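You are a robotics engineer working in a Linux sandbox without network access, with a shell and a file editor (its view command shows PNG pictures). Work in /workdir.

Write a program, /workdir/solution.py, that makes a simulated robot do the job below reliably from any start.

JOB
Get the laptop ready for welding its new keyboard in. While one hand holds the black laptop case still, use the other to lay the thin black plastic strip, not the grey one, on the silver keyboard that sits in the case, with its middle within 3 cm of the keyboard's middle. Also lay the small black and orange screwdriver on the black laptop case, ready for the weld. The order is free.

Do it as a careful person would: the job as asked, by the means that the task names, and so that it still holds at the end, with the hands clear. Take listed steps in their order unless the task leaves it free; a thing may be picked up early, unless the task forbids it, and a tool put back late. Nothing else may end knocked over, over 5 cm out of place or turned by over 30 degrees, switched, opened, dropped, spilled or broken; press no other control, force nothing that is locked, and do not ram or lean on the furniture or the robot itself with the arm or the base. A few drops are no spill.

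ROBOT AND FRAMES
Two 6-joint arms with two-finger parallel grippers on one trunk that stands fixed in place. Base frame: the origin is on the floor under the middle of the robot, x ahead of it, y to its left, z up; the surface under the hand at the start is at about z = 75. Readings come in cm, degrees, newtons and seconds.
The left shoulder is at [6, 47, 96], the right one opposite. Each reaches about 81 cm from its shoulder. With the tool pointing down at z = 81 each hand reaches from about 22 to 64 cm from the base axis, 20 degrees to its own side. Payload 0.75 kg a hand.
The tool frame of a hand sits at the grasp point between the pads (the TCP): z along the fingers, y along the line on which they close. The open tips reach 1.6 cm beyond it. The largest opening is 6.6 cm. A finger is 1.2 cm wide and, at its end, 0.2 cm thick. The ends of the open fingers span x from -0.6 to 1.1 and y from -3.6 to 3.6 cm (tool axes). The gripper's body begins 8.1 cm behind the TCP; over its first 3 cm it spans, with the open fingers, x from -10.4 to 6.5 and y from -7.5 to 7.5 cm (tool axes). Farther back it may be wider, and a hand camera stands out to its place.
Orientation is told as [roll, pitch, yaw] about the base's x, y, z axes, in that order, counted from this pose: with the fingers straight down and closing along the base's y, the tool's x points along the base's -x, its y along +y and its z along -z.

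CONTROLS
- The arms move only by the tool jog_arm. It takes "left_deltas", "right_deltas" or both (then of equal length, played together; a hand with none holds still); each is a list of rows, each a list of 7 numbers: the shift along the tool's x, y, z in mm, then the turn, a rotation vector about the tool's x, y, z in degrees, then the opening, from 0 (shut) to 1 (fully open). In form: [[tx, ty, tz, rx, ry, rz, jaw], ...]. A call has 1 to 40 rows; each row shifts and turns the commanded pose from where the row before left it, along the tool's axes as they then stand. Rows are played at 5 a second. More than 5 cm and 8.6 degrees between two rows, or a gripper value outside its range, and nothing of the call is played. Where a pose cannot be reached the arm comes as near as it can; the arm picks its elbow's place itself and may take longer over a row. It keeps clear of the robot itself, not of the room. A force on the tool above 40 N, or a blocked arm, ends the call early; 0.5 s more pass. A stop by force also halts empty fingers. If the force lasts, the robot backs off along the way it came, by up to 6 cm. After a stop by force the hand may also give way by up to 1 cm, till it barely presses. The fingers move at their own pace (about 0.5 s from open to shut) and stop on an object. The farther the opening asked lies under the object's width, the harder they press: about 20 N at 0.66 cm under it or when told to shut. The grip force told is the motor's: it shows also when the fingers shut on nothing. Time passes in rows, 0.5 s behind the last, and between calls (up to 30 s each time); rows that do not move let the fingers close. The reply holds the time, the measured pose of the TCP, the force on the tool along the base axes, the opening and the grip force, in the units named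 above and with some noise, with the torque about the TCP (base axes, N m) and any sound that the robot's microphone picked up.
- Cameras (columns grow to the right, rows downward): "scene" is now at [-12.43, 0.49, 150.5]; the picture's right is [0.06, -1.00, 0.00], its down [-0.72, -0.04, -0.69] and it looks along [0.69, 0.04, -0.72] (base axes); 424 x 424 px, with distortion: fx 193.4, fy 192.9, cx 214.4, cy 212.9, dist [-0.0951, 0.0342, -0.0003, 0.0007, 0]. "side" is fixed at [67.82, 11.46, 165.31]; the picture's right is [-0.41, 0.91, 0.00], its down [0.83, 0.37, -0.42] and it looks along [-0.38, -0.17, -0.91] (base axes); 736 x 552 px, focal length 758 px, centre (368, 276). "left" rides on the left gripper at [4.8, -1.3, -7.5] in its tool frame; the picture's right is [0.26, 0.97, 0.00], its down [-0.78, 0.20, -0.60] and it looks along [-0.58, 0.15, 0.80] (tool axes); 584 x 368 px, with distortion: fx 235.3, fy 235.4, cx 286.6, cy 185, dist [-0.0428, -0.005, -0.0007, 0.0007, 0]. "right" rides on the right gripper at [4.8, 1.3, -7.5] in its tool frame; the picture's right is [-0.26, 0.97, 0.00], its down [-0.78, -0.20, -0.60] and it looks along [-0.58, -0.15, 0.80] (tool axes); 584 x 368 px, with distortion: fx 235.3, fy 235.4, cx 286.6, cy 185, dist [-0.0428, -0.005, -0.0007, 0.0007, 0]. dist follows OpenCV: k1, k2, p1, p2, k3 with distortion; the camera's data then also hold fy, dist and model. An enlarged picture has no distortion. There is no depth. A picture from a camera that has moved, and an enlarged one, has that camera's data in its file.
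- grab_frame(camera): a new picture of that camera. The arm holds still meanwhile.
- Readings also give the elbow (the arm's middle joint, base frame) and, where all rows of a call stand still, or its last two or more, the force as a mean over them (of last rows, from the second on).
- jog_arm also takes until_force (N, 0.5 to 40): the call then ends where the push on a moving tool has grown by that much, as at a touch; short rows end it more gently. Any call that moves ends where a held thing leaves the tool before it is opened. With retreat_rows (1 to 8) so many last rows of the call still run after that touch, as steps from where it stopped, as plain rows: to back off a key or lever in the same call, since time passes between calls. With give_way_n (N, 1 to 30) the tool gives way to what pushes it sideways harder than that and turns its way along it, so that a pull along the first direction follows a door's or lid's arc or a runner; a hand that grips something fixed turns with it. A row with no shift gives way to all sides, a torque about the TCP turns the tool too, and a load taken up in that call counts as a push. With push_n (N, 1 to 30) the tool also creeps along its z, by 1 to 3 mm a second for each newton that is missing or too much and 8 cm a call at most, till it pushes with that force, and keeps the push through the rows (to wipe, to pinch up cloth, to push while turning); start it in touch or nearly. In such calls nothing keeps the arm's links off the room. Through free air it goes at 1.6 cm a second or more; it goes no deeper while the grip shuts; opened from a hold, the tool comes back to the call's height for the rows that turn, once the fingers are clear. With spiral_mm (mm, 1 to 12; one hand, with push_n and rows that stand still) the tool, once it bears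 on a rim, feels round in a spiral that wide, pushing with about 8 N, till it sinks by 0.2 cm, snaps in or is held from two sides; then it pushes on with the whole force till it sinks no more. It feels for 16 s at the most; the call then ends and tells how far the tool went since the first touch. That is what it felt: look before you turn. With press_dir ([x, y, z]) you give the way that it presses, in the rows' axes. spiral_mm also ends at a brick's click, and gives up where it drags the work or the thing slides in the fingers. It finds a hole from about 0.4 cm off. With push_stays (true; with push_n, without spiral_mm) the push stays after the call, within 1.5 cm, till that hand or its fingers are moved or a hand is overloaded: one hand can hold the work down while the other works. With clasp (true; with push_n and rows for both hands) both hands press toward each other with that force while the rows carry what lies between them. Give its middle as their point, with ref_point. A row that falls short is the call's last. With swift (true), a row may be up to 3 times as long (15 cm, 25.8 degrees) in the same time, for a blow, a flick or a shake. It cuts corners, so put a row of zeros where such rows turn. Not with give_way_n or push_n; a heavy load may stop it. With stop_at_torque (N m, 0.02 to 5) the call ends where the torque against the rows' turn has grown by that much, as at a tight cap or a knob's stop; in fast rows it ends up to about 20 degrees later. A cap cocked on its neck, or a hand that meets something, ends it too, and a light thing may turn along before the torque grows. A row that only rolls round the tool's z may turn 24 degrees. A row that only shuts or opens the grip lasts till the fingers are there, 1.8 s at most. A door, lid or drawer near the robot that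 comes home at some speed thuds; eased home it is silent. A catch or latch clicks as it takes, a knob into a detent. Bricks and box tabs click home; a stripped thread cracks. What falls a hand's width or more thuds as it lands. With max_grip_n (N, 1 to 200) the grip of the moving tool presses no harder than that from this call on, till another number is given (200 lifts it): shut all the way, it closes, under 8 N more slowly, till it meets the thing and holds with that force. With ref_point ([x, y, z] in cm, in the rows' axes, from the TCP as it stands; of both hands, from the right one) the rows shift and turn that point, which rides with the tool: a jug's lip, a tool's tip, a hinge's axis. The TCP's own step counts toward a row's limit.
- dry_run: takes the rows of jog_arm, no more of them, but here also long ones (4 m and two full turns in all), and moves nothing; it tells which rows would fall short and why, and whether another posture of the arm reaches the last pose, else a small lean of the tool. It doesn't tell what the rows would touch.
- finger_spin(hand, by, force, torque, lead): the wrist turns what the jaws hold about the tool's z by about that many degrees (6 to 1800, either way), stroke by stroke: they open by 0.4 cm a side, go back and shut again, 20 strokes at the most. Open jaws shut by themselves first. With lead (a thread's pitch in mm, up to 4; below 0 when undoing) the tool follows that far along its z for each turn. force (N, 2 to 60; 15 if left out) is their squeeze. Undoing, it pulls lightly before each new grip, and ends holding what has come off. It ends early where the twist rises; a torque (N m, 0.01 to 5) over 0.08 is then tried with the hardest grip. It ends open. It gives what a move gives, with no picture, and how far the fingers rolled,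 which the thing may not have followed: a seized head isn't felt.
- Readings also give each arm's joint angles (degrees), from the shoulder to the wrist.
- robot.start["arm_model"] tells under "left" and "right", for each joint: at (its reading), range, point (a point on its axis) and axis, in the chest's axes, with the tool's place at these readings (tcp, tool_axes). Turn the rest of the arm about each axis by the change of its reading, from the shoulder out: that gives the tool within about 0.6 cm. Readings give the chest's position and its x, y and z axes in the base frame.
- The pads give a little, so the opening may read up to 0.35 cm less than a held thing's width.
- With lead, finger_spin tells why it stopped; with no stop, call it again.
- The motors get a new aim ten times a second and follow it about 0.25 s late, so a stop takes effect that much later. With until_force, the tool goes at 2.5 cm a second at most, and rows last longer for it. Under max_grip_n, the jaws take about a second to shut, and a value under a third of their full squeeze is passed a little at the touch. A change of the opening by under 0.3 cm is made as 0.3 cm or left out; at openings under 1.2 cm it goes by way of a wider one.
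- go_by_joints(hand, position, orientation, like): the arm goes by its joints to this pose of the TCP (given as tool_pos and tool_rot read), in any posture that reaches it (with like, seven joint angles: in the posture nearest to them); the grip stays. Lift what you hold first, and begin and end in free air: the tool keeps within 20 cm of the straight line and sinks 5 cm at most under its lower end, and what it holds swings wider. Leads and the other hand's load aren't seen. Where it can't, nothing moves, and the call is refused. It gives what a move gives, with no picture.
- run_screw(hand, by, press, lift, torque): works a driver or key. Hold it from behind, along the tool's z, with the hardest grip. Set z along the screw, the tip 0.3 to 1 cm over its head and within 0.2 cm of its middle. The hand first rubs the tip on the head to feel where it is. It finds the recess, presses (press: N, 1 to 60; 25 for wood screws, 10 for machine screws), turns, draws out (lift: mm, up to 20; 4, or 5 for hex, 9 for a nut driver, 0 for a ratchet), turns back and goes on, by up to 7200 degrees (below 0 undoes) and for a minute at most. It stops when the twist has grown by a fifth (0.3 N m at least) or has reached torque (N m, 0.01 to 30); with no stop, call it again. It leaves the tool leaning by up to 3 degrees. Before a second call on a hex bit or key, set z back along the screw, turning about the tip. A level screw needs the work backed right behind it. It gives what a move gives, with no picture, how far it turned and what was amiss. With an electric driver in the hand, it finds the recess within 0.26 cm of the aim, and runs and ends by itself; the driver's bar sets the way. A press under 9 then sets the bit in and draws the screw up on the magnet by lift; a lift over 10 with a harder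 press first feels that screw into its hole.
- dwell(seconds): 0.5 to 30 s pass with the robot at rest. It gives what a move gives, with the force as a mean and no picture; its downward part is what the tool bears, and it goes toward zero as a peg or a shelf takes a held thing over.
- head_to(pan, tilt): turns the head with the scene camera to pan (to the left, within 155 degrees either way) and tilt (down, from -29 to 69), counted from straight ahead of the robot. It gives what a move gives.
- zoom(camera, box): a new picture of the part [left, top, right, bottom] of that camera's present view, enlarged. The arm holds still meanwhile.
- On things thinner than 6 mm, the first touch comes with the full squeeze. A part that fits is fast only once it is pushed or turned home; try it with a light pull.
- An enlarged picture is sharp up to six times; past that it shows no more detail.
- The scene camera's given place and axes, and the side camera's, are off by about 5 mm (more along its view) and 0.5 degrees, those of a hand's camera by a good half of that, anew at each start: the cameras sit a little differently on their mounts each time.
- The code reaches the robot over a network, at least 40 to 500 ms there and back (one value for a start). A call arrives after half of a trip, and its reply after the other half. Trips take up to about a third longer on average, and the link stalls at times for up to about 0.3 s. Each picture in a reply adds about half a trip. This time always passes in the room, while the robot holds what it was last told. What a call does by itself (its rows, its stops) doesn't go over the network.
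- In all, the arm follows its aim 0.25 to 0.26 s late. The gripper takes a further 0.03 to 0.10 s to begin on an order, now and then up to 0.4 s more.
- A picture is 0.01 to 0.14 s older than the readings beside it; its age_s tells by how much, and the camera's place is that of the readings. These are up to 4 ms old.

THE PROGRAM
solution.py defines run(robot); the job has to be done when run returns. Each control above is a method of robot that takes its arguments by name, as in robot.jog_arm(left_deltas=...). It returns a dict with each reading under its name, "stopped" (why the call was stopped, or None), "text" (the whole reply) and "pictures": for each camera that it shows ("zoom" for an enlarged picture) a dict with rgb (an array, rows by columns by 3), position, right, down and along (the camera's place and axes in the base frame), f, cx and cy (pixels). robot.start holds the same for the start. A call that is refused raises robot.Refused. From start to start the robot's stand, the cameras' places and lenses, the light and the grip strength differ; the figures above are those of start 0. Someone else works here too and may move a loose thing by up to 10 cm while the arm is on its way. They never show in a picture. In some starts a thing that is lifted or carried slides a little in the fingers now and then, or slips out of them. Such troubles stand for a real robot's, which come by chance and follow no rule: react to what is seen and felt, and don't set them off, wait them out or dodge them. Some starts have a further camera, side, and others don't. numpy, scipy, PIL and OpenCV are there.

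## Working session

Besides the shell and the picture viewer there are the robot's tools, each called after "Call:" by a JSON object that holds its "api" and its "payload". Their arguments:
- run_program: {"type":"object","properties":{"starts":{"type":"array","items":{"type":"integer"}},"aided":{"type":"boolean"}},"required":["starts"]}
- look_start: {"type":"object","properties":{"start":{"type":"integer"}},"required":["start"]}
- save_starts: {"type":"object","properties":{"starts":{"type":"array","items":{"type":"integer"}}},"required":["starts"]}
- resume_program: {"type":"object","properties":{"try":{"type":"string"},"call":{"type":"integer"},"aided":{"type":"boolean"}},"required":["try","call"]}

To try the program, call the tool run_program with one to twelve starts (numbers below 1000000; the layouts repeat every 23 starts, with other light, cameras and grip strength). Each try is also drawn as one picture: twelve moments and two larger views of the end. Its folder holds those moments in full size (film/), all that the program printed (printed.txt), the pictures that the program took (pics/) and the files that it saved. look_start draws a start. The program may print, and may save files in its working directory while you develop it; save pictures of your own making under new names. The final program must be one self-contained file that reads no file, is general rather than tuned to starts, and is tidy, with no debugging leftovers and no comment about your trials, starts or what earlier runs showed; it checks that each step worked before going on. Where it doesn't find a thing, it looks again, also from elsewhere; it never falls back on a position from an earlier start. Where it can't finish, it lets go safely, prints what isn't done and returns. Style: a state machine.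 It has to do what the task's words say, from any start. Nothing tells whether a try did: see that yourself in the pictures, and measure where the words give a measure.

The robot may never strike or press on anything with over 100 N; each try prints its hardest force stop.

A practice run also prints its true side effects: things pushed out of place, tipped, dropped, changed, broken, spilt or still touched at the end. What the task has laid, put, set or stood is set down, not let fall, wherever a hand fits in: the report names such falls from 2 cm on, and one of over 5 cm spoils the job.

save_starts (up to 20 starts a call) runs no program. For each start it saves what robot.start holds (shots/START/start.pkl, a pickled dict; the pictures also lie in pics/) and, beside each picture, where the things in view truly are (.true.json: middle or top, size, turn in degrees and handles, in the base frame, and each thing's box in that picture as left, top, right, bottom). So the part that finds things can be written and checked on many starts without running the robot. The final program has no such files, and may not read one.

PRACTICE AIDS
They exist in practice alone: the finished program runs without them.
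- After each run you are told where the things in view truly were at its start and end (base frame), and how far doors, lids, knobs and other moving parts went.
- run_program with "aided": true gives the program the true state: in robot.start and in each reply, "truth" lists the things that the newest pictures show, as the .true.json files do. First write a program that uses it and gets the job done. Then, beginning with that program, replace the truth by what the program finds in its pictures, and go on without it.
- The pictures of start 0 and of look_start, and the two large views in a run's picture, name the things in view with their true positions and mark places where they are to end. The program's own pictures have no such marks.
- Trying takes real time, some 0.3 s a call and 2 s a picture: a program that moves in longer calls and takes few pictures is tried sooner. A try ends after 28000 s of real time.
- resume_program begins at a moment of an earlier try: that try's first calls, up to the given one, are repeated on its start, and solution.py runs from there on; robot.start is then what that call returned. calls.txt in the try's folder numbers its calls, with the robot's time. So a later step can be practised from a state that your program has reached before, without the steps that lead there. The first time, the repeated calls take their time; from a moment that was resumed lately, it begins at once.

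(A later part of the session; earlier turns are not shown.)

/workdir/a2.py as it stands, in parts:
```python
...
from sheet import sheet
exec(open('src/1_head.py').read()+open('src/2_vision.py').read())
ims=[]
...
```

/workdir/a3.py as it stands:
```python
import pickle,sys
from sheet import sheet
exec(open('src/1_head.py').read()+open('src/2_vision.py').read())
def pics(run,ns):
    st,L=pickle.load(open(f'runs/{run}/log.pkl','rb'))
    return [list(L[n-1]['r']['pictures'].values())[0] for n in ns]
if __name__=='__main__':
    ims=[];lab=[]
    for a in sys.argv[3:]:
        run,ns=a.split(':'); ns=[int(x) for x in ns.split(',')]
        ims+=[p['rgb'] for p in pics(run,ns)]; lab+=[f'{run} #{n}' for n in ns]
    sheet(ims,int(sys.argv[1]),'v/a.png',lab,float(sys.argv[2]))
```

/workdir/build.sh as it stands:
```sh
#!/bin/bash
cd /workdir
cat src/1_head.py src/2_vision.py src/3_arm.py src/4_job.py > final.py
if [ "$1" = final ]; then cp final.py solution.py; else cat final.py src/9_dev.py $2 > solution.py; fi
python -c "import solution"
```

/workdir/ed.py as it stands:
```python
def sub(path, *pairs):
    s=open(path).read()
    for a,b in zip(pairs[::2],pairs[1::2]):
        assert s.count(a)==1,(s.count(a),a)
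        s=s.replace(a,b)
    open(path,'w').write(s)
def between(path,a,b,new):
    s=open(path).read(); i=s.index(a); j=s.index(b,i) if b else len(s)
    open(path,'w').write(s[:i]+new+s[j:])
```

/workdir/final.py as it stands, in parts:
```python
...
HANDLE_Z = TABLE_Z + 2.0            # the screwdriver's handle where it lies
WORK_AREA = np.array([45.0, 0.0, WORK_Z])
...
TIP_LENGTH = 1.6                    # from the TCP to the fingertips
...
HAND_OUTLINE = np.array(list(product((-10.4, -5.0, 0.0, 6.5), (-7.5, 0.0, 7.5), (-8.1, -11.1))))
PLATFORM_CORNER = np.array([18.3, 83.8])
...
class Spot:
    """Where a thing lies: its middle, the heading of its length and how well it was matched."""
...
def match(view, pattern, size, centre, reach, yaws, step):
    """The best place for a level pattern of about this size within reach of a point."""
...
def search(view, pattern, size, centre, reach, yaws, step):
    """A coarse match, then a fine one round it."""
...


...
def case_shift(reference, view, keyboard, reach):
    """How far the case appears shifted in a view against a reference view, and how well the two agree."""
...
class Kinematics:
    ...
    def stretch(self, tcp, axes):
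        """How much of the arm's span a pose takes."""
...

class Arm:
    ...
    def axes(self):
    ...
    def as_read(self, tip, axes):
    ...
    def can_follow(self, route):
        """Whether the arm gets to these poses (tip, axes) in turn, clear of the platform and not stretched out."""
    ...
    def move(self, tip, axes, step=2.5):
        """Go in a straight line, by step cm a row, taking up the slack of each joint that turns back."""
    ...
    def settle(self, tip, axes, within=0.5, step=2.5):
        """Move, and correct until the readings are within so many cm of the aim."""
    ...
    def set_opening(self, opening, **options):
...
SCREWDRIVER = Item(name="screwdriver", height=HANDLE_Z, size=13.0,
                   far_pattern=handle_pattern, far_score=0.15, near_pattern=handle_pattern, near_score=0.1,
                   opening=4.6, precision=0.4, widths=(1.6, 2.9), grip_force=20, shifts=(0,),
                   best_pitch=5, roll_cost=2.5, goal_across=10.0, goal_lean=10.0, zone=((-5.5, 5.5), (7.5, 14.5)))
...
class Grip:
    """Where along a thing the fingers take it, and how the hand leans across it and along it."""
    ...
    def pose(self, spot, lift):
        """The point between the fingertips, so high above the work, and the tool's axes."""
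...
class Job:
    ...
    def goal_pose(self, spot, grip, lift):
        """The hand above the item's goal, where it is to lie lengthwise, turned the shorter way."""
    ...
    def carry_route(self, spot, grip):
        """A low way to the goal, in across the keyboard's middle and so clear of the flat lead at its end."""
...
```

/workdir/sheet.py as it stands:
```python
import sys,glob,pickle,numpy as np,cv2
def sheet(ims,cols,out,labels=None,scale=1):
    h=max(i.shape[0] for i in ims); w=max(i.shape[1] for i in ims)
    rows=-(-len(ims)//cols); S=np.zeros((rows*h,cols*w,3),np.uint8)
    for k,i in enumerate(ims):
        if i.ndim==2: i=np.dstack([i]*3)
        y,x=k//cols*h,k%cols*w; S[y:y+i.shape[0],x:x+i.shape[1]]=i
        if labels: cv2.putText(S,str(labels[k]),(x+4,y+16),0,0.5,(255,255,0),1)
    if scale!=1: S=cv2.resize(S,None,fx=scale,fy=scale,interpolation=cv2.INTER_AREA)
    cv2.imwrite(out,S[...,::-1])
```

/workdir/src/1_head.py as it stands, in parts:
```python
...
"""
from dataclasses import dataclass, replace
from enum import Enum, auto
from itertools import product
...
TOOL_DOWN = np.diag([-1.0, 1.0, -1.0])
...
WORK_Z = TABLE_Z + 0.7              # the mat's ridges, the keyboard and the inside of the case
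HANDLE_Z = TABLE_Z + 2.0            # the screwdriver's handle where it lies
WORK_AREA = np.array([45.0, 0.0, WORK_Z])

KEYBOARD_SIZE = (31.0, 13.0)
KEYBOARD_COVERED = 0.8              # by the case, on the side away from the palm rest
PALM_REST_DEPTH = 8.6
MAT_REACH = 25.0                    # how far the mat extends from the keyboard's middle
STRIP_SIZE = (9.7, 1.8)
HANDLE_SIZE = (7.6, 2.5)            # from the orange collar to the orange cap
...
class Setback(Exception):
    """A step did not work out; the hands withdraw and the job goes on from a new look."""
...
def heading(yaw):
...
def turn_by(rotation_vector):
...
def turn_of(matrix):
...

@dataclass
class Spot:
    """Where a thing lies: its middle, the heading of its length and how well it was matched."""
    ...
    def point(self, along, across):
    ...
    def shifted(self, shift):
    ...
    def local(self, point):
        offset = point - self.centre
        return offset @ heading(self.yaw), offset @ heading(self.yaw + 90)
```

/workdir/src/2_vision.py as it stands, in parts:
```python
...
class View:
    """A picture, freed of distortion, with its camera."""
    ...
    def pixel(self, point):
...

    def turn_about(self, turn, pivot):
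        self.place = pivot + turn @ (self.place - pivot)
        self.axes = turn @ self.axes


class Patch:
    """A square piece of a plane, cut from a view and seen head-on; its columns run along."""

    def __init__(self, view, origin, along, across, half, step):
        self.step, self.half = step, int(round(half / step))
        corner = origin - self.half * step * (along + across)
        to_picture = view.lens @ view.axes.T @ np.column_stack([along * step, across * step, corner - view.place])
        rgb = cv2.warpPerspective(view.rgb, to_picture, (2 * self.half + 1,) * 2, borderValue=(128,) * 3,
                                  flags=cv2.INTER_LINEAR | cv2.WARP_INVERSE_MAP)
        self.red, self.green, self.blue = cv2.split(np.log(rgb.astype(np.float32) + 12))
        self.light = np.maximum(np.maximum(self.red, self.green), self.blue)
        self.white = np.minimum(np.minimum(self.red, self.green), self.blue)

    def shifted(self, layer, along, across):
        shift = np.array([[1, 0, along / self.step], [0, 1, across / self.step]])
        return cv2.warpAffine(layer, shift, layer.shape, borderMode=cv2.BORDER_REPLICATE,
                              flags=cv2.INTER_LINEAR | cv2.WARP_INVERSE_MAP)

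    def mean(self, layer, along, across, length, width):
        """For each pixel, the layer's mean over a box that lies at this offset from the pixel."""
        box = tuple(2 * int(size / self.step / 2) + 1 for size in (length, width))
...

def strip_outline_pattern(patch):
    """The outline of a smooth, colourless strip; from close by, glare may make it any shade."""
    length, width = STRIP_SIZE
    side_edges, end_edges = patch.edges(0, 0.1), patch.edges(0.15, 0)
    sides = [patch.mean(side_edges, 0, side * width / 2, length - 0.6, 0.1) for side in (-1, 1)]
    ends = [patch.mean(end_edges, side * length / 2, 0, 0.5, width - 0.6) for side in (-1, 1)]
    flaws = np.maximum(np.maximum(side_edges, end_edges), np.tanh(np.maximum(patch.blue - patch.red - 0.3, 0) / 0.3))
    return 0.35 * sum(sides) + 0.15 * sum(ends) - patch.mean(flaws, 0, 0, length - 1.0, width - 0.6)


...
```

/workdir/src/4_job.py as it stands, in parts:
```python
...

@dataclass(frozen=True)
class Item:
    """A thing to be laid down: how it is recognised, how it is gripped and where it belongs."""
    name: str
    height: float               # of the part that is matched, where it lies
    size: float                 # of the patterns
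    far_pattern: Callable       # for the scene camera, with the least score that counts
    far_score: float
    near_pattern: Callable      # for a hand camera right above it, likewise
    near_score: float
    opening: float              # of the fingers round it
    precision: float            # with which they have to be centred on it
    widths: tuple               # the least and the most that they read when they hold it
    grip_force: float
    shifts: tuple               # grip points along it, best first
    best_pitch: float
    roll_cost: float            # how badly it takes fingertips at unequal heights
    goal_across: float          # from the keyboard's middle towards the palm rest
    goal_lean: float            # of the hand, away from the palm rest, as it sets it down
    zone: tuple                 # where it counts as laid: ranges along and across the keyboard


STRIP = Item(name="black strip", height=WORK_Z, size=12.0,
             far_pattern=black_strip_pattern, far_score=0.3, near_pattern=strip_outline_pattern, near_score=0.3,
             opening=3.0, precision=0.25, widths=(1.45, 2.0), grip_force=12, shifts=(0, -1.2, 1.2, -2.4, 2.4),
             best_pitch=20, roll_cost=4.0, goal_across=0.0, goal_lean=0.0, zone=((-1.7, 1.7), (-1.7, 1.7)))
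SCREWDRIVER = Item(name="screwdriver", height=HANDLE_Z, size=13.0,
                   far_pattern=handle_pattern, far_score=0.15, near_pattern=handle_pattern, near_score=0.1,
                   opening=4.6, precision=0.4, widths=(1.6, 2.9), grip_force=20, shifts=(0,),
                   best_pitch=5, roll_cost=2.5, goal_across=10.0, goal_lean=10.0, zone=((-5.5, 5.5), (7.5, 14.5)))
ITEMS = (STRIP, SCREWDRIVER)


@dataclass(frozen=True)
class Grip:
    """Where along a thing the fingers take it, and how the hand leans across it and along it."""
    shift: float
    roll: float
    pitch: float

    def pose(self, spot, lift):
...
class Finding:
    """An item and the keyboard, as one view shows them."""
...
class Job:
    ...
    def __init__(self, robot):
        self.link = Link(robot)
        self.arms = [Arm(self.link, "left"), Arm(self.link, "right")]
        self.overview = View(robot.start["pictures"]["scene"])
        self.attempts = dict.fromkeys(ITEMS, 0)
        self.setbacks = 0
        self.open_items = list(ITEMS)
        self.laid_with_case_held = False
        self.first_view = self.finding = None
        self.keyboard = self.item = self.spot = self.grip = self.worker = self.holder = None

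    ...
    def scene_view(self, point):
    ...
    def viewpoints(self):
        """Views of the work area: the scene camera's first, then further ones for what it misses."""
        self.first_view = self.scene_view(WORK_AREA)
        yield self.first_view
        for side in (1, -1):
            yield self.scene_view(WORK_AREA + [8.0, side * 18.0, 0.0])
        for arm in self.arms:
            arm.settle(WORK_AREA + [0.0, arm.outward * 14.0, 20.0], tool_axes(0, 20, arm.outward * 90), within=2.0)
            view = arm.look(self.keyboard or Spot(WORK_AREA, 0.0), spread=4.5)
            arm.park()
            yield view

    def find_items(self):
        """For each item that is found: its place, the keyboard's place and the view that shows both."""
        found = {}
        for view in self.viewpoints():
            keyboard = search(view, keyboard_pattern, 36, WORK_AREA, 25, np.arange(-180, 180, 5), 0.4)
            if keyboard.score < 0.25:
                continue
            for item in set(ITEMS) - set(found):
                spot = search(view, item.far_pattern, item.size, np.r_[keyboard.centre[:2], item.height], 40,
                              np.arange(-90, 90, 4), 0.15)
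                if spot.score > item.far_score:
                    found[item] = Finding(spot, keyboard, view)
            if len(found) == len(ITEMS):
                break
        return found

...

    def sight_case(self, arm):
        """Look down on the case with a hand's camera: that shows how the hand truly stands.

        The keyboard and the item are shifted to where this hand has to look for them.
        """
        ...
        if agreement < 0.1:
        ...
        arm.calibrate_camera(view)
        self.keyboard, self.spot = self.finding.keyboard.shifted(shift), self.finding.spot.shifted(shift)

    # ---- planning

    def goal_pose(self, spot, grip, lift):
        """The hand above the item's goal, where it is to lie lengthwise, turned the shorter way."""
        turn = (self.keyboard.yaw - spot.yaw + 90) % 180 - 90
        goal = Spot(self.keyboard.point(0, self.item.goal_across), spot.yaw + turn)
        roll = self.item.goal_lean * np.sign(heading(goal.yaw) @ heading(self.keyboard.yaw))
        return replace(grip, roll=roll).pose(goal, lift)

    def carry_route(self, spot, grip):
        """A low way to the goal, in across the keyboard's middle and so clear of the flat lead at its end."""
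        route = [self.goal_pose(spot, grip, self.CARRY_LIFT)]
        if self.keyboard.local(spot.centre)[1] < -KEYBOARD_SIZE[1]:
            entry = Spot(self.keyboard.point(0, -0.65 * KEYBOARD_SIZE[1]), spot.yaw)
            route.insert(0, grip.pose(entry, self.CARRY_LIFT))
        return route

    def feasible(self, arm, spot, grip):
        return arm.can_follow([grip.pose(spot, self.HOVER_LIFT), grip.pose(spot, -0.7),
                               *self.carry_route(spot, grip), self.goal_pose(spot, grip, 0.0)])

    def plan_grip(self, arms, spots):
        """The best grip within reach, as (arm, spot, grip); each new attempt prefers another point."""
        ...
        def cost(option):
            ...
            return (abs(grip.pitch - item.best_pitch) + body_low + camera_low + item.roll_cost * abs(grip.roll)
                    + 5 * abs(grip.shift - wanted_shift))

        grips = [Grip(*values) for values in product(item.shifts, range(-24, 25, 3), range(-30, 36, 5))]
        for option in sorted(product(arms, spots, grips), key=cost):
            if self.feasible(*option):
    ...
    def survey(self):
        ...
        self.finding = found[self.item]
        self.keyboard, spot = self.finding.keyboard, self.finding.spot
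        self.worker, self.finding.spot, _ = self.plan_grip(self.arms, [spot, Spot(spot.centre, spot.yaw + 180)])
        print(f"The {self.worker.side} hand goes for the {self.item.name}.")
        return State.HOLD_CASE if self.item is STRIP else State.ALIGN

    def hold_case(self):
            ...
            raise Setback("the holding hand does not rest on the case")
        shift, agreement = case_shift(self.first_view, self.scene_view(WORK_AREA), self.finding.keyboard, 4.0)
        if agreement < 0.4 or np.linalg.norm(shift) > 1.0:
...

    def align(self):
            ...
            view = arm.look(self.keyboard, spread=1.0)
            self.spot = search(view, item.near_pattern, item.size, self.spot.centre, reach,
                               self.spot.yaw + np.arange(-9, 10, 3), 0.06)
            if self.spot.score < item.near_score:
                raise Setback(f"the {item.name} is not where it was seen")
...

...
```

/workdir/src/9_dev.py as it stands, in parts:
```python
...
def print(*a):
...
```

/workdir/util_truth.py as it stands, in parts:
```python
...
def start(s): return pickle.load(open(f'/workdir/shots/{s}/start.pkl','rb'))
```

View /workdir/v/a.png

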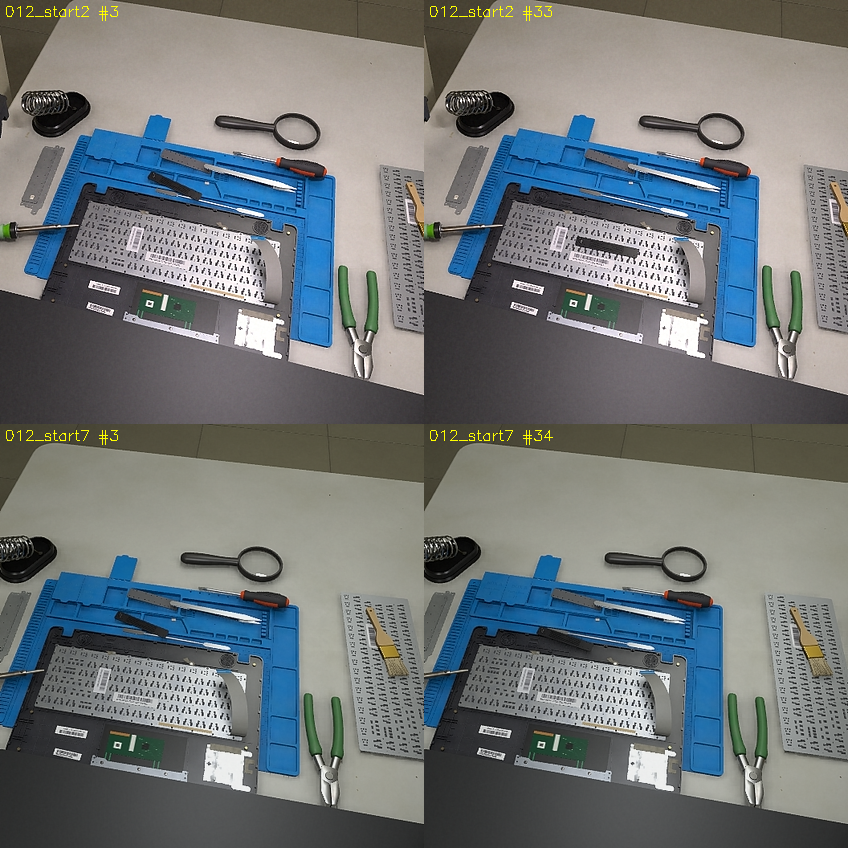

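```bash
cd /workdir && cat > /tmp/c.py <<'E'
import sys; sys.path.insert(0,'/workdir')
from a3 import *
a,b=[View(p) for p in pics('012_start7',[3,34])]
c,d=[View(p) for p in pics('012_start2',[3,33])]
def crop(v,box): return cv2.resize(v.rgb[box[1]:box[3],box[0]:box[2]],None,fx=3.5,fy=3.5,interpolation=cv2.INTER_CUBIC)
def diff(a,b,box):
    la,lb=[np.log(v.rgb.astype(np.float32)+12) for v in (a,b)]
    D=(la-lb).max(axis=2) if 0 else la.max(axis=2)-lb.max(axis=2)
    print('median',np.median(D), 'std',np.std(D[20:100,200:400]))
    im=np.clip(128+D*128,0,255).astype(np.uint8)
    return cv2.resize(np.dstack([im]*3)[box[1]:box[3],box[0]:box[2]],None,fx=3.5,fy=3.5,interpolation=cv2.INTER_CUBIC)
B=(85,170,225,260);B2=(105,160,245,270)
from sheet import sheet
sheet([crop(b,B),diff(a,b,B),crop(d,B2),diff(c,d,B2)],2,'v/a.png',['']*4,1.0)
E
python /tmp/c.py; python - <<'E'
import json
t=json.load(open('/workdir/shots/0/'+[f for f in __import__('os').listdir('/workdir/shots/0') if 'true' in f][0])) if 0 else None
E
ls shots/0 shots/0/pics; python -c "
import json;t=json.load(open('shots/0/pics/000_scene.true.json'))
for x in (t if isinstance(t,list) else t.get('things',t)): print(str(x)[:260])"
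```

```text
median 0.0 std 0.008217847
median 0.0 std 0.013900258
shots/0:
pics
start.pkl

shots/0/pics:
000_left.json
000_left.png
000_left.true.json
000_right.json
000_right.png
000_right.true.json
000_scene.json
000_scene.png
000_scene.true.json
000_side.json
000_side.png
000_side.true.json
{'name': 'black plastic strip', 'centre': [52.2, 6.8, 75.7], 'size': [9.7, 1.8, 0.2], 'yaw': -106.0, 'tilt': 0, 'foot_top_z': [75.6, 75.8], 'box': [201, 220, 220, 227]}
{'name': 'laptop top case', 'centre': [37.1, 4.0, 75.6], 'size': [35.4, 24.0, 0.9], 'yaw': -90.0, 'tilt': 0, 'foot_top_z': [75.2, 76.1], 'box': [171, 227, 255, 275]}
{'name': 'new laptop keyboard', 'centre': [40.2, 4.3, 75.6], 'size': [31.0, 13.0, 0.7], 'yaw': -90.0, 'tilt': 0, 'foot_top_z': [75.2, 75.9], 'box': [179, 232, 247, 257]}
{'name': 'small screwdriver', 'centre': [61.1, -9.5, 76.7], 'size': [15.8, 2.5, 2.4], 'yaw': 84.0, 'tilt': 4, 'foot_top_z': [75.0, 78.4], 'box': [227, 209, 257, 215]}
{'name': 'green soldering iron', 'centre': [36.1, 30.0, 76.3], 'size': [22.6, 2.7, 2.7], 'yaw': -72.0, 'tilt': 4, 'foot_top_z': [74.2, 78.5], 'box': [132, 240, 181, 253]}
{'name': 'steel bracket', 'centre': [48.5, 29.2, 75.1], 'size': [4.0, 15.4, 0.3], 'yaw': -90.0, 'tilt': 0, 'foot_top_z': [75.0, 75.3], 'box': [160, 216, 173, 240]}
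{'name': 'keyboard flat lead', 'centre': [36.7, -10.4, 77.8], 'moves': 'turns', 'axis': [-0.02, -1.0, 0.0], 'pivot': [34.3, -9.9, 75.8], 'now': -0.1, 'shut_open': [-25.0, 150.0], 'box': [243, 241, 249, 255]}
{'name': 'keyboard flat lead end', 'centre': [42.0, -8.6, 78.3], 'moves': 'turns', 'axis': [0.42, -0.91, 0.0], 'pivot': [39.3, -9.8, 78.6], 'now': -0.0, 'shut_open': [-25.0, 150.0], 'box': [237, 235, 247, 243]}
{'name': 'first parts box lid', 'centre': [58.0, 21.1, 75.9], 'handles': [[54.6, 21.0, 75.9]], 'moves': 'turns', 'axis': [0.0, 1.0, 0.0], 'pivot': [61.6, 21.0, 75.9], 'now': -0.0, 'shut_open': [0.0, 186.0], 'box': [180, 209, 190, 219]}
{'name': 'second parts box lid', 'centre': [58.0, 16.6, 75.9], 'handles': [[54.6, 17.0, 75.9]], 'moves': 'turns', 'axis': [0.0, 1.0, 0.0], 'pivot': [61.6, 17.0, 75.9], 'now': -0.0, 'shut_open': [0.0, 186.0], 'box': [188, 209, 198, 219]}
{'name': 'pliers', 'centre': [34.9, -22.2, 75.8], 'size': [17.3, 4.0, 1.6], 'yaw': -178.0, 'tilt': 1, 'foot_top_z': [74.8, 76.7], 'handles': [[38.9, -22.9, 75.7]], 'box': [265, 239, 281, 274]}
{'name': 'silicone repair mat', 'centre': [45.7, 3.3, 75.4], 'size': [45.4, 31.6, 0.8], 'yaw': -90.0, 'tilt': 0, 'foot_top_z': [75.0, 75.8], 'box': [164, 209, 267, 266]}
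{'name': 'soldering iron stand', 'centre': [63.0, 31.1, 79.7], 'size': [7.2, 14.3, 9.4], 'yaw': -117.0, 'tilt': 0, 'foot_top_z': [75.0, 84.4], 'box': [156, 198, 180, 214]}
{'name': 'grey plastic strip', 'centre': [58.2, 5.8, 75.6], 'size': [9.1, 2.2, 0.2], 'yaw': -97.0, 'tilt': 4, 'foot_top_z': [75.2, 76.1], 'box': [205, 212, 221, 218]}
{'name': 'steel pry tool', 'centre': [50.4, 0.6, 75.4], 'size': [18.3, 0.8, 0.3], 'yaw': -92.0, 'tilt': 0, 'foot_top_z': [75.2, 75.5], 'box': [205, 225, 240, 229]}
{'name': 'third parts box lid', 'centre': [65.0, 12.5, 75.5], 'handles': [[68.5, 12.8, 75.1]], 'moves': 'turns', 'axis': [0.0, 1.0, 0.0], 'pivot': [61.6, 12.8, 75.9], 'now': 185.6, 'shut_open': [0.0, 186.0], 'box': [198, 202, 207, 210]}
```

View /workdir/v/a.png

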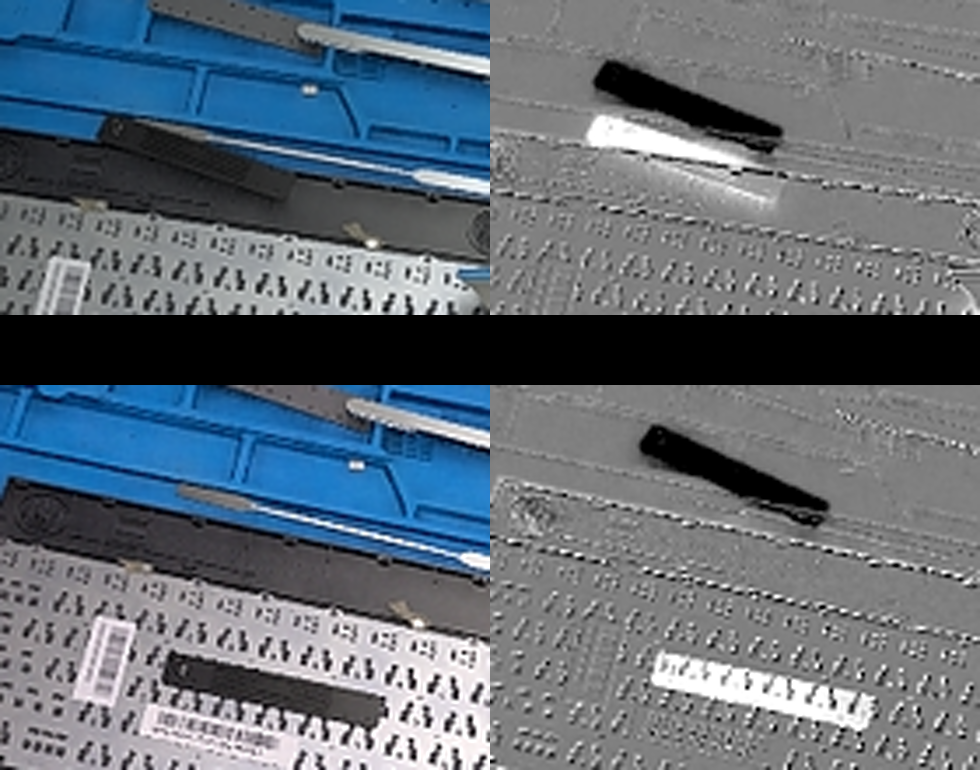

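```bash
cd /workdir && grep -n -B6 -A1 'screwdriver is out of reach' runs/012_start7/out.txt | cut -c1-150 | head -24; cat > /tmp/r.py <<'E'
import sys,pickle; sys.path.insert(0,'/workdir')
from final import *
import final
st,L=pickle.load(open('runs/012_start7/log.pkl','rb'))
class R: start=st; Refused=Exception
j=Job(R); j.link.readings=L[1]['r']
v=View(L[2]['r']['pictures']['zoom'])
kb=search(v, keyboard_pattern, 36, WORK_AREA, 25, np.arange(-180, 180, 5), 0.4)
sp=search(v, handle_pattern, 13, np.r_[kb.centre[:2],HANDLE_Z], 40, np.arange(-90, 90, 4), 0.15)
print(kb,sp)
j.keyboard=kb; j.item=SCREWDRIVER; j.attempts[SCREWDRIVER]=1
for arm in j.arms:
  for s in (sp,Spot(sp.centre,sp.yaw+180)):
    for g in (Grip(0,0,5),Grip(0,0,20),Grip(0,0,-10),Grip(0,9,5),Grip(0,-9,5)):
        route=[g.pose(s, j.HOVER_LIFT), g.pose(s, -0.7),*j.carry_route(s, g), j.goal_pose(s, g, 0.0)]
        pl=[bool(np.all((tip + (HAND_OUTLINE - [0, 0, TIP_LENGTH]) @ axes.T)[:, ::2] < PLATFORM_CORNER, axis=1).any()) for tip,axes in route]
        o=(route[-1][0] + (HAND_OUTLINE - [0, 0, TIP_LENGTH]) @ route[-1][1].T); o=o[o[:,0].argmin()]
        print(arm.side,round(s.yaw),g,arm.can_follow(route),pl,o.round(1),[round(arm.kinematics.stretch(*arm.as_read(*p)),2) for p in route], route[-1][0].round(1))
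E
python /tmp/r.py
```

```text
372-#175 t=412.6 move<_m<settle r n=10 p=[27.7, -33.16, 96.33] r=[0.7, -0.6, -1.0] F=[9.9, 7.4, -0.9] w=6.61  
373-      aim [ 28.  -33.   94.7] miss [-0.29 -0.12  0.03] [ 1.3 -0.2  0.1]
374-#176 zoom {'camera': 'scene', 'box': [165, 150, 315, 300]}
375-   keyboard_pattern [33.4  9.4 75.7] yaw=88.8 s=0.46
376-   black_strip_pattern [38.36 25.77 75.7 ] yaw=-5.0 s=0.56
377-   handle_pattern [53.9  -8.12 77.  ] yaw=88.0 s=0.35
378:>> SURVEY: the screwdriver is out of reach
379-#177 zoom {'camera': 'scene', 'box': [165, 150, 315, 300]}
380-   keyboard_pattern [33.4  9.4 75.7] yaw=88.8 s=0.46
381-   black_strip_pattern [38.36 25.77 75.7 ] yaw=-5.0 s=0.57
382-   handle_pattern [53.9  -8.12 77.  ] yaw=87.0 s=0.35
383:>> SURVEY: the screwdriver is out of reach
384-#178 zoom {'camera': 'scene', 'box': [165, 150, 315, 300]}
385-   keyboard_pattern [33.4  9.4 75.7] yaw=88.8 s=0.46
386-   black_strip_pattern [38.36 25.77 75.7 ] yaw=-5.0 s=0.56
387-   handle_pattern [53.9  -8.12 77.  ] yaw=88.0 s=0.35
388:>> SURVEY: the screwdriver is out of reach
389-#179 zoom {'camera': 'scene', 'box': [165, 150, 315, 300]}
390-   keyboard_pattern [33.4  9.4 75.7] yaw=88.8 s=0.46
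391-   black_strip_pattern [38.36 25.77 75.7 ] yaw=-5.0 s=0.56
392-   handle_pattern [53.9  -8.12 77.  ] yaw=87.0 s=0.35
393:>> SURVEY: the screwdriver is out of reach
394-#180 zoom {'camera': 'scene', 'box': [165, 150, 315, 300]}
395-   keyboard_pattern [33.4  9.4 75.7] yaw=88.8 s=0.46
Spot(centre=array([33.4,  9.2, 75.7]), yaw=90.0, score=0.4396618902683258) Spot(centre=array([53.83040954, -8.24268853, 77.        ]), yaw=88.0, score=0.3408922851085663)
left 88 Grip(shift=0, roll=0, pitch=5) False [False, False, False, False, False] [17.5 20.4 85.6] [np.float64(1.19), np.float64(1.18), np.float64(0.84), np.float64(0.69), np.float64(0.69)] [23.4  9.2 75.7]
left 88 Grip(shift=0, roll=0, pitch=20) False [False, False, False, False, True] [17.  22.3 82.5] [np.float64(1.12), np.float64(1.12), np.float64(0.78), np.float64(0.61), np.float64(0.61)] [23.4  9.2 75.7]
left 88 Grip(shift=0, roll=0, pitch=-10) False [False, False, False, False, False] [17.5  1.1 85.3] [np.float64(1.26), np.float64(1.25), np.float64(0.91), np.float64(0.77), np.float64(0.77)] [23.4  9.2 75.7]
left 88 Grip(shift=0, roll=9, pitch=5) False [False, False, False, False, False] [17.5 20.4 85.6] [np.float64(1.23), np.float64(1.22), np.float64(0.88), np.float64(0.69), np.float64(0.69)] [23.4  9.2 75.7]
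left 88 Grip(shift=0, roll=-9, pitch=5) False [False, False, False, False, False] [17.5 20.4 85.6] [np.float64(1.15), np.float64(1.15), np.float64(0.8), np.float64(0.69), np.float64(0.69)] [23.4  9.2 75.7]
left 268 Grip(shift=0, roll=0, pitch=5) False [False, False, False, False, False] [17.5 -2.  85.6] [np.float64(1.23), np.float64(1.23), np.float64(0.88), np.float64(0.74), np.float64(0.74)] [23.4  9.2 75.7]
left 268 Grip(shift=0, roll=0, pitch=20) False [False, False, False, False, True] [17.  -3.9 82.5] [np.float64(1.3), np.float64(1.3), np.float64(0.95), np.float64(0.82), np.float64(0.82)] [23.4  9.2 75.7]
left 268 Grip(shift=0, roll=0, pitch=-10) False [False, False, False, False, False] [17.5 17.3 85.3] [np.float64(1.17), np.float64(1.16), np.float64(0.82), np.float64(0.66), np.float64(0.66)] [23.4  9.2 75.7]
left 268 Grip(shift=0, roll=9, pitch=5) False [False, False, False, False, False] [17.5 -2.  85.6] [np.float64(1.2), np.float64(1.19), np.float64(0.85), np.float64(0.74), np.float64(0.74)] [23.4  9.2 75.7]
left 268 Grip(shift=0, roll=-9, pitch=5) False [False, False, False, False, False] [17.5 -2.  85.6] [np.float64(1.27), np.float64(1.27), np.float64(0.92), np.float64(0.74), np.float64(0.74)] [23.4  9.2 75.7]
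right 88 Grip(shift=0, roll=0, pitch=5) False [False, False, False, False, False] [17.5 20.4 85.6] [np.float64(1.04), np.float64(1.04), np.float64(1.13), np.float64(1.02), np.float64(1.02)] [23.4  9.2 75.7]
right 88 Grip(shift=0, roll=0, pitch=20) False [False, False, False, False, True] [17.  22.3 82.5] [np.float64(1.1), np.float64(1.1), np.float64(1.21), np.float64(1.11), np.float64(1.11)] [23.4  9.2 75.7]
right 88 Grip(shift=0, roll=0, pitch=-10) False [False, False, False, False, False] [17.5  1.1 85.3] [np.float64(0.98), np.float64(0.98), np.float64(1.05), np.float64(0.93), np.float64(0.93)] [23.4  9.2 75.7]
right 88 Grip(shift=0, roll=9, pitch=5) False [False, False, False, False, False] [17.5 20.4 85.6] [np.float64(1.08), np.float64(1.08), np.float64(1.16), np.float64(1.02), np.float64(1.02)] [23.4  9.2 75.7]
right 88 Grip(shift=0, roll=-9, pitch=5) False [False, False, False, False, False] [17.5 20.4 85.6] [np.float64(1.0), np.float64(1.0), np.float64(1.1), np.float64(1.02), np.float64(1.02)] [23.4  9.2 75.7]
right 268 Grip(shift=0, roll=0, pitch=5) False [False, False, False, False, False] [17.5 -2.  85.6] [np.float64(1.0), np.float64(1.0), np.float64(1.08), np.float64(0.96), np.float64(0.96)] [23.4  9.2 75.7]
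right 268 Grip(shift=0, roll=0, pitch=20) False [False, False, False, False, True] [17.  -3.9 82.5] [np.float64(0.94), np.float64(0.94), np.float64(1.0), np.float64(0.88), np.float64(0.88)] [23.4  9.2 75.7]
right 268 Grip(shift=0, roll=0, pitch=-10) False [False, False, False, False, False] [17.5 17.3 85.3] [np.float64(1.06), np.float64(1.06), np.float64(1.16), np.float64(1.05), np.float64(1.05)] [23.4  9.2 75.7]
right 268 Grip(shift=0, roll=9, pitch=5) False [False, False, False, False, False] [17.5 -2.  85.6] [np.float64(0.96), np.float64(0.95), np.float64(1.05), np.float64(0.96), np.float64(0.96)] [23.4  9.2 75.7]
right 268 Grip(shift=0, roll=-9, pitch=5) False [False, False, False, False, False] [17.5 -2.  85.6] [np.float64(1.04), np.float64(1.04), np.float64(1.11), np.float64(0.96), np.float64(0.96)] [23.4  9.2 75.7]
```

```bash
cd /workdir && python - <<'E'
from ed import *
sub('src/1_head.py',
'from dataclasses import dataclass, replace\n','from copy import copy\nfrom dataclasses import dataclass, replace\n')
sub('src/2_vision.py',
'''    def turn_about(self, turn, pivot):
        self.place = pivot + turn @ (self.place - pivot)
        self.axes = turn @ self.axes
''','''    def turn_about(self, turn, pivot):
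        self.place = pivot + turn @ (self.place - pivot)
        self.axes = turn @ self.axes

    def showing(self, rgb):
        view = copy(self)
        view.rgb = rgb
        return view

    def painted(self, spot, length, width, shade):
        """This view with a level rectangle painted over."""
        corners = [self.pixel(spot.point(along * length / 2, across * width / 2))
                   for along, across in ((-1, -1), (1, -1), (1, 1), (-1, 1))]
        return self.showing(cv2.fillConvexPoly(self.rgb.copy(), np.rint(corners).astype(np.int32), (shade,) * 3))

    def dark_changes(self, backdrop):
        """Black on white: what is dark here and unlike an earlier view, shifts of a pixel aside."""
        now, before = (cv2.GaussianBlur(np.log(view.rgb.max(axis=2).astype(np.float32) + 12), (0, 0), 0.6)
                       for view in (self, backdrop))
        now -= np.median(now - before)
        change = np.maximum(cv2.erode(before, None) - now, now - cv2.dilate(before, None))
        darkness = np.clip((np.percentile(now, 85) - now - 0.6) / 0.4, 0, 1)
        evidence = darkness * np.tanh(np.maximum(change, 0) / 0.08)
        return self.showing(np.dstack([267 * np.exp(-evidence) - 12] * 3))
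''',
'''def strip_outline_pattern(patch):''',
'''def dark_bar_pattern(patch):
    """A bar of the strip's size that is dark in whole or in part, and goes on to neither side nor end."""
    length, width = STRIP_SIZE
    sides = [patch.mean(patch.light, 0, side * (width / 2 + 0.8), length, 0.8) for side in (-1, 1)]
    ends = [patch.mean(patch.light, side * (length / 2 + 1.2), 0, 1.4, width) for side in (-1, 1)]
    return np.min(sides + ends, axis=0) - patch.mean(patch.light, 0, 0, length, width)


def strip_outline_pattern(patch):''')
E
cat > /tmp/t.py <<'E'
import sys,pickle,time,glob; sys.path.insert(0,'/workdir')
exec(open('src/1_head.py').read()+open('src/2_vision.py').read())
for run in ['012_start2','012_start7','012_start4','010_start0']:
    st,L=pickle.load(open(f'runs/{run}/log.pkl','rb'))
    Z=[(i+1,View(c['r']['pictures']['zoom'])) for i,c in enumerate(L) if c['name']=='zoom' and 'hold_case' not in c['stack']]
    v0=Z[0][1]
    kb=search(v0, keyboard_pattern, 36, WORK_AREA, 25, np.arange(-180, 180, 5), 0.4)
    s0=search(v0, black_strip_pattern, 12, kb.centre, 40, np.arange(-90, 90, 4), 0.15)
    back=v0.painted(s0,11,3,255)
    for n,v in Z[:9]:
        t=time.time()
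        ch=v.dark_changes(back)
        s=search(ch, dark_bar_pattern, 15, kb.centre, 30, np.arange(-90, 90, 4), 0.15)
        s2=search(ch.painted(s,12,4,255), dark_bar_pattern, 15, kb.centre, 30, np.arange(-90, 90, 4), 0.15)
        print(run,n,s.centre.round(1),s.yaw,round(s.score,2),'second',s2.centre.round(1),round(s2.score,2),round(time.time()-t,1))
E
python /tmp/t.py
```

```text
012_start2 3 [49.3  6.8 75.7] 73.0 0.93 second [ 6.2  3.1 75.7] 0.0 1.0
012_start2 33 [37.2  3.3 75.7] -89.0 0.74 second [43.8 17.6 75.7] 0.11 0.9
012_start2 58 [37.2  3.5 75.7] -90.0 0.74 second [41.  -8.8 75.7] 0.1 0.9
012_start2 84 [37.3  3.6 75.7] -90.0 0.75 second [41.3 -8.6 75.7] 0.1 0.9
012_start2 110 [37.5  3.4 75.7] -91.0 0.74 second [29.7 14.4 75.7] 0.22 0.9
012_start2 135 [37.7  2.7 75.7] 88.0 0.65 second [30.2 14.5 75.7] 0.36 0.9
012_start2 169 [37.8  2.8 75.7] -92.0 0.66 second [30.2 14.8 75.7] 0.38 0.9
012_start2 191 [38.1  3.  75.7] -92.0 0.7 second [46.7 15.1 75.7] 0.43 0.9
012_start2 218 [38.1  2.9 75.7] 87.0 0.68 second [47.6 11.9 75.7] 0.47 0.8
012_start7 3 [45.4 11.8 75.7] 73.0 0.88 second [ 2.8  9.2 75.7] 0.0 0.9
012_start7 34 [41.8 11.3 75.7] 71.0 0.53 second [42.3 21.4 75.7] 0.09 0.9
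012_start7 47 [41.8 11.3 75.7] 71.0 0.51 second [43.2 21.1 75.7] 0.08 0.9
012_start7 72 [41.8 11.3 75.7] 71.0 0.52 second [42.5 21.6 75.7] 0.11 0.9
012_start7 100 [41.8 11.3 75.7] 71.0 0.53 second [43.2 21.3 75.7] 0.1 0.9
012_start7 124 [41.8 11.2 75.7] 71.0 0.55 second [39.7 15.8 75.7] 0.06 0.9
012_start7 152 [41.8 11.3 75.7] 70.0 0.52 second [25.  25.7 75.7] 0.07 0.9
012_start7 176 [41.8 11.3 75.7] 70.0 0.53 second [25.  26.  75.7] 0.09 0.9
012_start7 177 [41.8 11.3 75.7] 70.0 0.53 second [25.  26.  75.7] 0.09 0.9
012_start4 3 [46.7 12.1 75.7] 74.0 0.84 second [42.8 12.1 75.7] 0.01 0.9
012_start4 34 [34.6  8.9 75.7] -90.0 0.86 second [41.7 21.5 75.7] 0.14 0.9
012_start4 55 [34.6  9.  75.7] -90.0 0.87 second [24.  12.1 75.7] 0.55 1.0
010_start0 3 [51.9  6.3 75.7] 73.0 0.82 second [ 9.2  4.  75.7] 0.0 0.9
010_start0 31 [40.2  4.3 75.7] -91.0 0.71 second [46.5 16.4 75.7] 0.12 1.0
010_start0 52 [40.2  4.3 75.7] -91.0 0.71 second [29.1  6.3 75.7] 0.32 1.1
```

```bash
cd /workdir && python - <<'E'
from ed import *
sub('src/1_head.py',
'PALM_REST_DEPTH = 8.6\n','')
between('src/4_job.py','@dataclass(frozen=True)\nclass Item','@dataclass\nclass Finding','''@dataclass(frozen=True)
class Item:
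    """A thing to be laid down: how it is recognised, how it is gripped and where it belongs."""
    name: str
    pattern: Callable           # for a hand camera right above it
    least_score: float
    opening: float              # of the fingers round it
    precision: float            # with which they have to be centred on it
    widths: tuple               # the least and the most that they read when they hold it
    grip_force: float
    shifts: tuple               # grip points along it, best first
    best_pitch: float
    roll_cost: float            # how badly it takes fingertips at unequal heights
    goal: float                 # from the keyboard's middle towards the palm rest
    goal_leans: tuple           # of the hand, away from the palm rest, as it sets it down; best first
    tolerance: tuple            # of its place, along and across the keyboard


STRIP = Item(name="black strip", pattern=strip_outline_pattern, least_score=0.3,
             opening=3.0, precision=0.25, widths=(1.45, 2.0), grip_force=12,
             shifts=(0, -1.2, 1.2, -2.4, 2.4), best_pitch=20, roll_cost=4.0,
             goal=0.0, goal_leans=(0,), tolerance=(2.3, 2.3))
SCREWDRIVER = Item(name="screwdriver", pattern=handle_pattern, least_score=0.1,
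                   opening=4.6, precision=0.4, widths=(1.6, 2.9), grip_force=20,
                   shifts=(0,), best_pitch=5, roll_cost=2.5,
                   goal=10.0, goal_leans=(10, 16, 22), tolerance=(7.0, 3.0))
ITEMS = (STRIP, SCREWDRIVER)


@dataclass(frozen=True)
class Grip:
    """Where along a thing the fingers take it, and how the hand leans across it and along it."""
    shift: float
    roll: float
    pitch: float
    goal_lean: float

    def pose(self, spot, lift):
        """The point between the fingertips, so high above the work, and the tool's axes."""
        lean = Rotation.from_euler("yxz", [self.pitch, self.roll, spot.yaw], degrees=True)
        return np.r_[spot.point(self.shift, 0)[:2], WORK_Z + lift], lean.as_matrix() @ TOOL_DOWN


''')
sub('src/4_job.py',
'''        self.first_view = self.finding = None
''','''        self.main_view = self.backdrop = self.finding = None
        self.scene_error = np.zeros(3)      # from where the scene camera sees a thing to where a hand finds it
''',
'''        self.first_view = self.scene_view(WORK_AREA)
        yield self.first_view
''','''        self.main_view = self.scene_view(WORK_AREA)
        yield self.main_view
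''',
'case_shift(self.first_view,','case_shift(self.main_view,',
'''            self.spot = search(view, item.near_pattern, item.size, self.spot.centre, reach,
                               self.spot.yaw + np.arange(-9, 10, 3), 0.06)
            if self.spot.score < item.near_score:''','''            self.spot = search(view, item.pattern, 13, self.spot.centre, reach,
                               self.spot.yaw + np.arange(-9, 10, 3), 0.06)
            if self.spot.score < item.least_score:''',
'''        self.keyboard, self.spot = self.finding.keyboard.shifted(shift), self.finding.spot.shifted(shift)
''','''        self.keyboard, self.spot = self.finding.keyboard.shifted(shift), self.finding.spot.shifted(shift)
        if self.finding.view is self.main_view:
            self.scene_error = shift
''',
'''        self.keyboard, spot = self.finding.keyboard, self.finding.spot
        self.worker, self.finding.spot, _ = self.plan_grip(self.arms, [spot, Spot(spot.centre, spot.yaw + 180)])
''','''        self.keyboard, spot = self.finding.keyboard.shifted(self.scene_error), self.finding.spot.shifted(self.scene_error)
        self.worker, spot, _ = self.plan_grip(self.arms, [spot, Spot(spot.centre, spot.yaw + 180)])
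        self.finding.spot.yaw = spot.yaw
''')
between('src/4_job.py','    def find_items(self):','    def sight_case','''    def find_strip(self, view, keyboard, screwdriver):
        """Once the strip has been seen, it is told from other dark things by what has changed since."""
        if self.backdrop and view is self.main_view:
            changes = view.dark_changes(self.backdrop.view)
            if screwdriver:
                changes = changes.painted(screwdriver, HANDLE_SIZE[0] + 3, HANDLE_SIZE[1] + 2, 255)
            spot = search(changes, dark_bar_pattern, 15, keyboard.centre, 35, ANY_YAW, 0.15)
            if spot.score > 0.25:
                return spot
        masked = view
        for end in (-1, 1):                 # the narrow ends of the case's frame look like the strip
            frame = Spot(keyboard.point(end * (KEYBOARD_SIZE[0] / 2 + 2.5), 0), keyboard.yaw)
            masked = masked.painted(frame, 5, 2 * KEYBOARD_SIZE[1], 0)
        spot = search(masked, black_strip_pattern, 12, keyboard.centre, 35, ANY_YAW, 0.15)
        if spot.score < 0.3:
            return None
        if self.backdrop:
            place = self.backdrop.keyboard.point(*keyboard.local(spot.centre))
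            if match(self.backdrop.view, black_strip_pattern, 12, place, 2.5, ANY_YAW, 0.15).score > 0.2:
                return None                 # it lay there while the strip was elsewhere
        elif view is self.main_view:
            self.backdrop = Finding(spot, keyboard, view.painted(spot, STRIP_SIZE[0] + 1.3, STRIP_SIZE[1] + 1.2, 255))
        return spot

    def find_items(self):
        """For each item that is found: its place, the keyboard's place and the view that shows both."""
        found = {}
        for view in self.viewpoints():
            keyboard = search(view, keyboard_pattern, 36, WORK_AREA, 25, np.arange(-180, 180, 5), 0.4)
            if keyboard.score < 0.25:
                continue
            screwdriver = search(view, handle_pattern, 13, np.r_[keyboard.centre[:2], HANDLE_Z], 40, ANY_YAW, 0.15)
            if screwdriver.score < 0.15:
                screwdriver = None
            for item, spot in ((STRIP, self.find_strip(view, keyboard, screwdriver)), (SCREWDRIVER, screwdriver)):
                if spot:
                    found.setdefault(item, Finding(spot, keyboard, view))
            if len(found) == len(ITEMS):
                break
        return found

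    def is_done(self, item, finding):
        if np.linalg.norm((finding.on_keyboard - [0, item.goal]) / item.tolerance) > 1:
            return False
        if item is STRIP:
            return self.laid_with_case_held
        return abs(heading(finding.spot.yaw) @ heading(finding.keyboard.yaw)) > np.cos(np.radians(20))

''')
between('src/4_job.py','    def goal_pose(self','    def feasible','''    def goal_pose(self, spot, grip, lift):
        """The hand above the item's goal, where it is to lie lengthwise, turned the shorter way."""
        turn = (self.keyboard.yaw - spot.yaw + 90) % 180 - 90
        goal = Spot(self.keyboard.point(0, self.item.goal), spot.yaw + turn)
        roll = grip.goal_lean * np.sign(heading(goal.yaw) @ heading(self.keyboard.yaw))
        return replace(grip, roll=roll).pose(goal, lift)

    def carry_route(self, spot, grip):
        """A low way to the goal, in across the keyboard's middle part and so clear of the flat lead at its end."""
        route = [self.goal_pose(spot, grip, self.CARRY_LIFT)]
        along, across = self.keyboard.local(spot.centre)
        if across < -KEYBOARD_SIZE[1] / 2 and abs(along) > 6:
            entry = self.keyboard.point(np.clip(along, -5, 5), -KEYBOARD_SIZE[1] / 2)
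            route.insert(0, grip.pose(Spot(entry, spot.yaw), self.CARRY_LIFT))
        return route

''')
sub('src/4_job.py',
'''                    + 5 * abs(grip.shift - wanted_shift))

        grips = [Grip(*values) for values in product(item.shifts, range(-24, 25, 3), range(-30, 36, 5))]
''','''                    + 5 * abs(grip.shift - wanted_shift) + 2 * grip.goal_lean)

        grips = [Grip(*values)
                 for values in product(item.shifts, range(-24, 25, 3), range(-30, 36, 5), item.goal_leans)]
''')
sub('src/1_head.py','''        return offset @ heading(self.yaw), offset @ heading(self.yaw + 90)''','''        return np.array([offset @ heading(self.yaw), offset @ heading(self.yaw + 90)])''',
'''WORK_AREA = np.array([45.0, 0.0, WORK_Z])
''','''WORK_AREA = np.array([45.0, 0.0, WORK_Z])
ANY_YAW = np.arange(-90, 90, 4)
''')
E
cat > src/drop_hook.py <<'E'

# ---- dev: let the strip / screwdriver go at some point of the first carry
_carry = Job.carry
DROP = {STRIP: True, SCREWDRIVER: True}
def _c(self):
    if DROP.get(self.item) and self.attempts[self.item] == 1:
        rng = np.random.default_rng(int(abs(self.link.robot.start['left_tool_pos'][0]) * 1000) + len(self.item.name))
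        f = rng.uniform(0.1, 0.75)
        route = [(self.worker.tip, self.worker.axes)] + self.carry_route(self.spot, self.grip)
        f *= len(route) - 1; k = int(f); f -= k
        for pose in route[1:k+1]: self.worker.settle(*pose, within=0.8, step=1.5)
        (a, A), (b, B) = route[k], route[k+1]
        self.worker.move(a + f * (b - a), turn_by(f * turn_of(B @ A.T)) @ A, step=1.5)
        self.worker.set_opening(self.item.opening)
        self.worker.set_opening(0.0)
        raise Setback(f'DEV drop at {k+f:.2f}')
    return _carry(self)
Job.carry = _c
E
./build.sh dev; sed -i 's/Grip(0,0,5),Grip(0,0,20),Grip(0,0,-10),Grip(0,9,5),Grip(0,-9,5)//' /tmp/r.py; cat > /tmp/r.py <<'E'
import sys,pickle,time; sys.path.insert(0,'/workdir')
from final import *
st,L=pickle.load(open('runs/012_start7/log.pkl','rb'))
class R: start=st; Refused=Exception
j=Job(R); j.link.readings=L[1]['r']
j.item=SCREWDRIVER; j.attempts[SCREWDRIVER]=1
for name,kb,sd in (('A',(40.2,4.3),(60.7,-13)),('B',(35.2,9.3),(55.7,-8)),('C',(35.2,4.3),(55.7,-13))):
  for e in ((0,0),(-1.8,0),(1.8,0),(0,1.5)):
    j.keyboard=Spot(np.r_[np.add(kb,e),WORK_Z],90); sp=Spot(np.r_[np.add(sd,e),HANDLE_Z],86)
    t=time.time()
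    try: a,s,g=j.plan_grip(j.arms,[sp,Spot(sp.centre,sp.yaw+180)]); print(name,e,a.side,s.yaw,g,round(time.time()-t,1))
    except Setback as x: print(name,e,x,round(time.time()-t,1))
E
python /tmp/r.py
```

```text
A (0, 0) right 266 Grip(shift=0, roll=9, pitch=25, goal_lean=10) 0.1
A (-1.8, 0) right 266 Grip(shift=0, roll=3, pitch=25, goal_lean=10) 0.1
A (1.8, 0) right 266 Grip(shift=0, roll=12, pitch=25, goal_lean=10) 0.2
A (0, 1.5) right 266 Grip(shift=0, roll=9, pitch=25, goal_lean=10) 0.1
B (0, 0) right 266 Grip(shift=0, roll=0, pitch=25, goal_lean=10) 0.0
B (-1.8, 0) right 266 Grip(shift=0, roll=9, pitch=10, goal_lean=10) 0.1
B (1.8, 0) right 266 Grip(shift=0, roll=6, pitch=25, goal_lean=10) 0.1
B (0, 1.5) right 266 Grip(shift=0, roll=3, pitch=25, goal_lean=10) 0.1
C (0, 0) right 266 Grip(shift=0, roll=0, pitch=15, goal_lean=10) 0.0
C (-1.8, 0) right 266 Grip(shift=0, roll=0, pitch=10, goal_lean=10) 0.0
C (1.8, 0) right 266 Grip(shift=0, roll=0, pitch=20, goal_lean=10) 0.0
C (0, 1.5) right 266 Grip(shift=0, roll=0, pitch=20, goal_lean=10) 0.0
```

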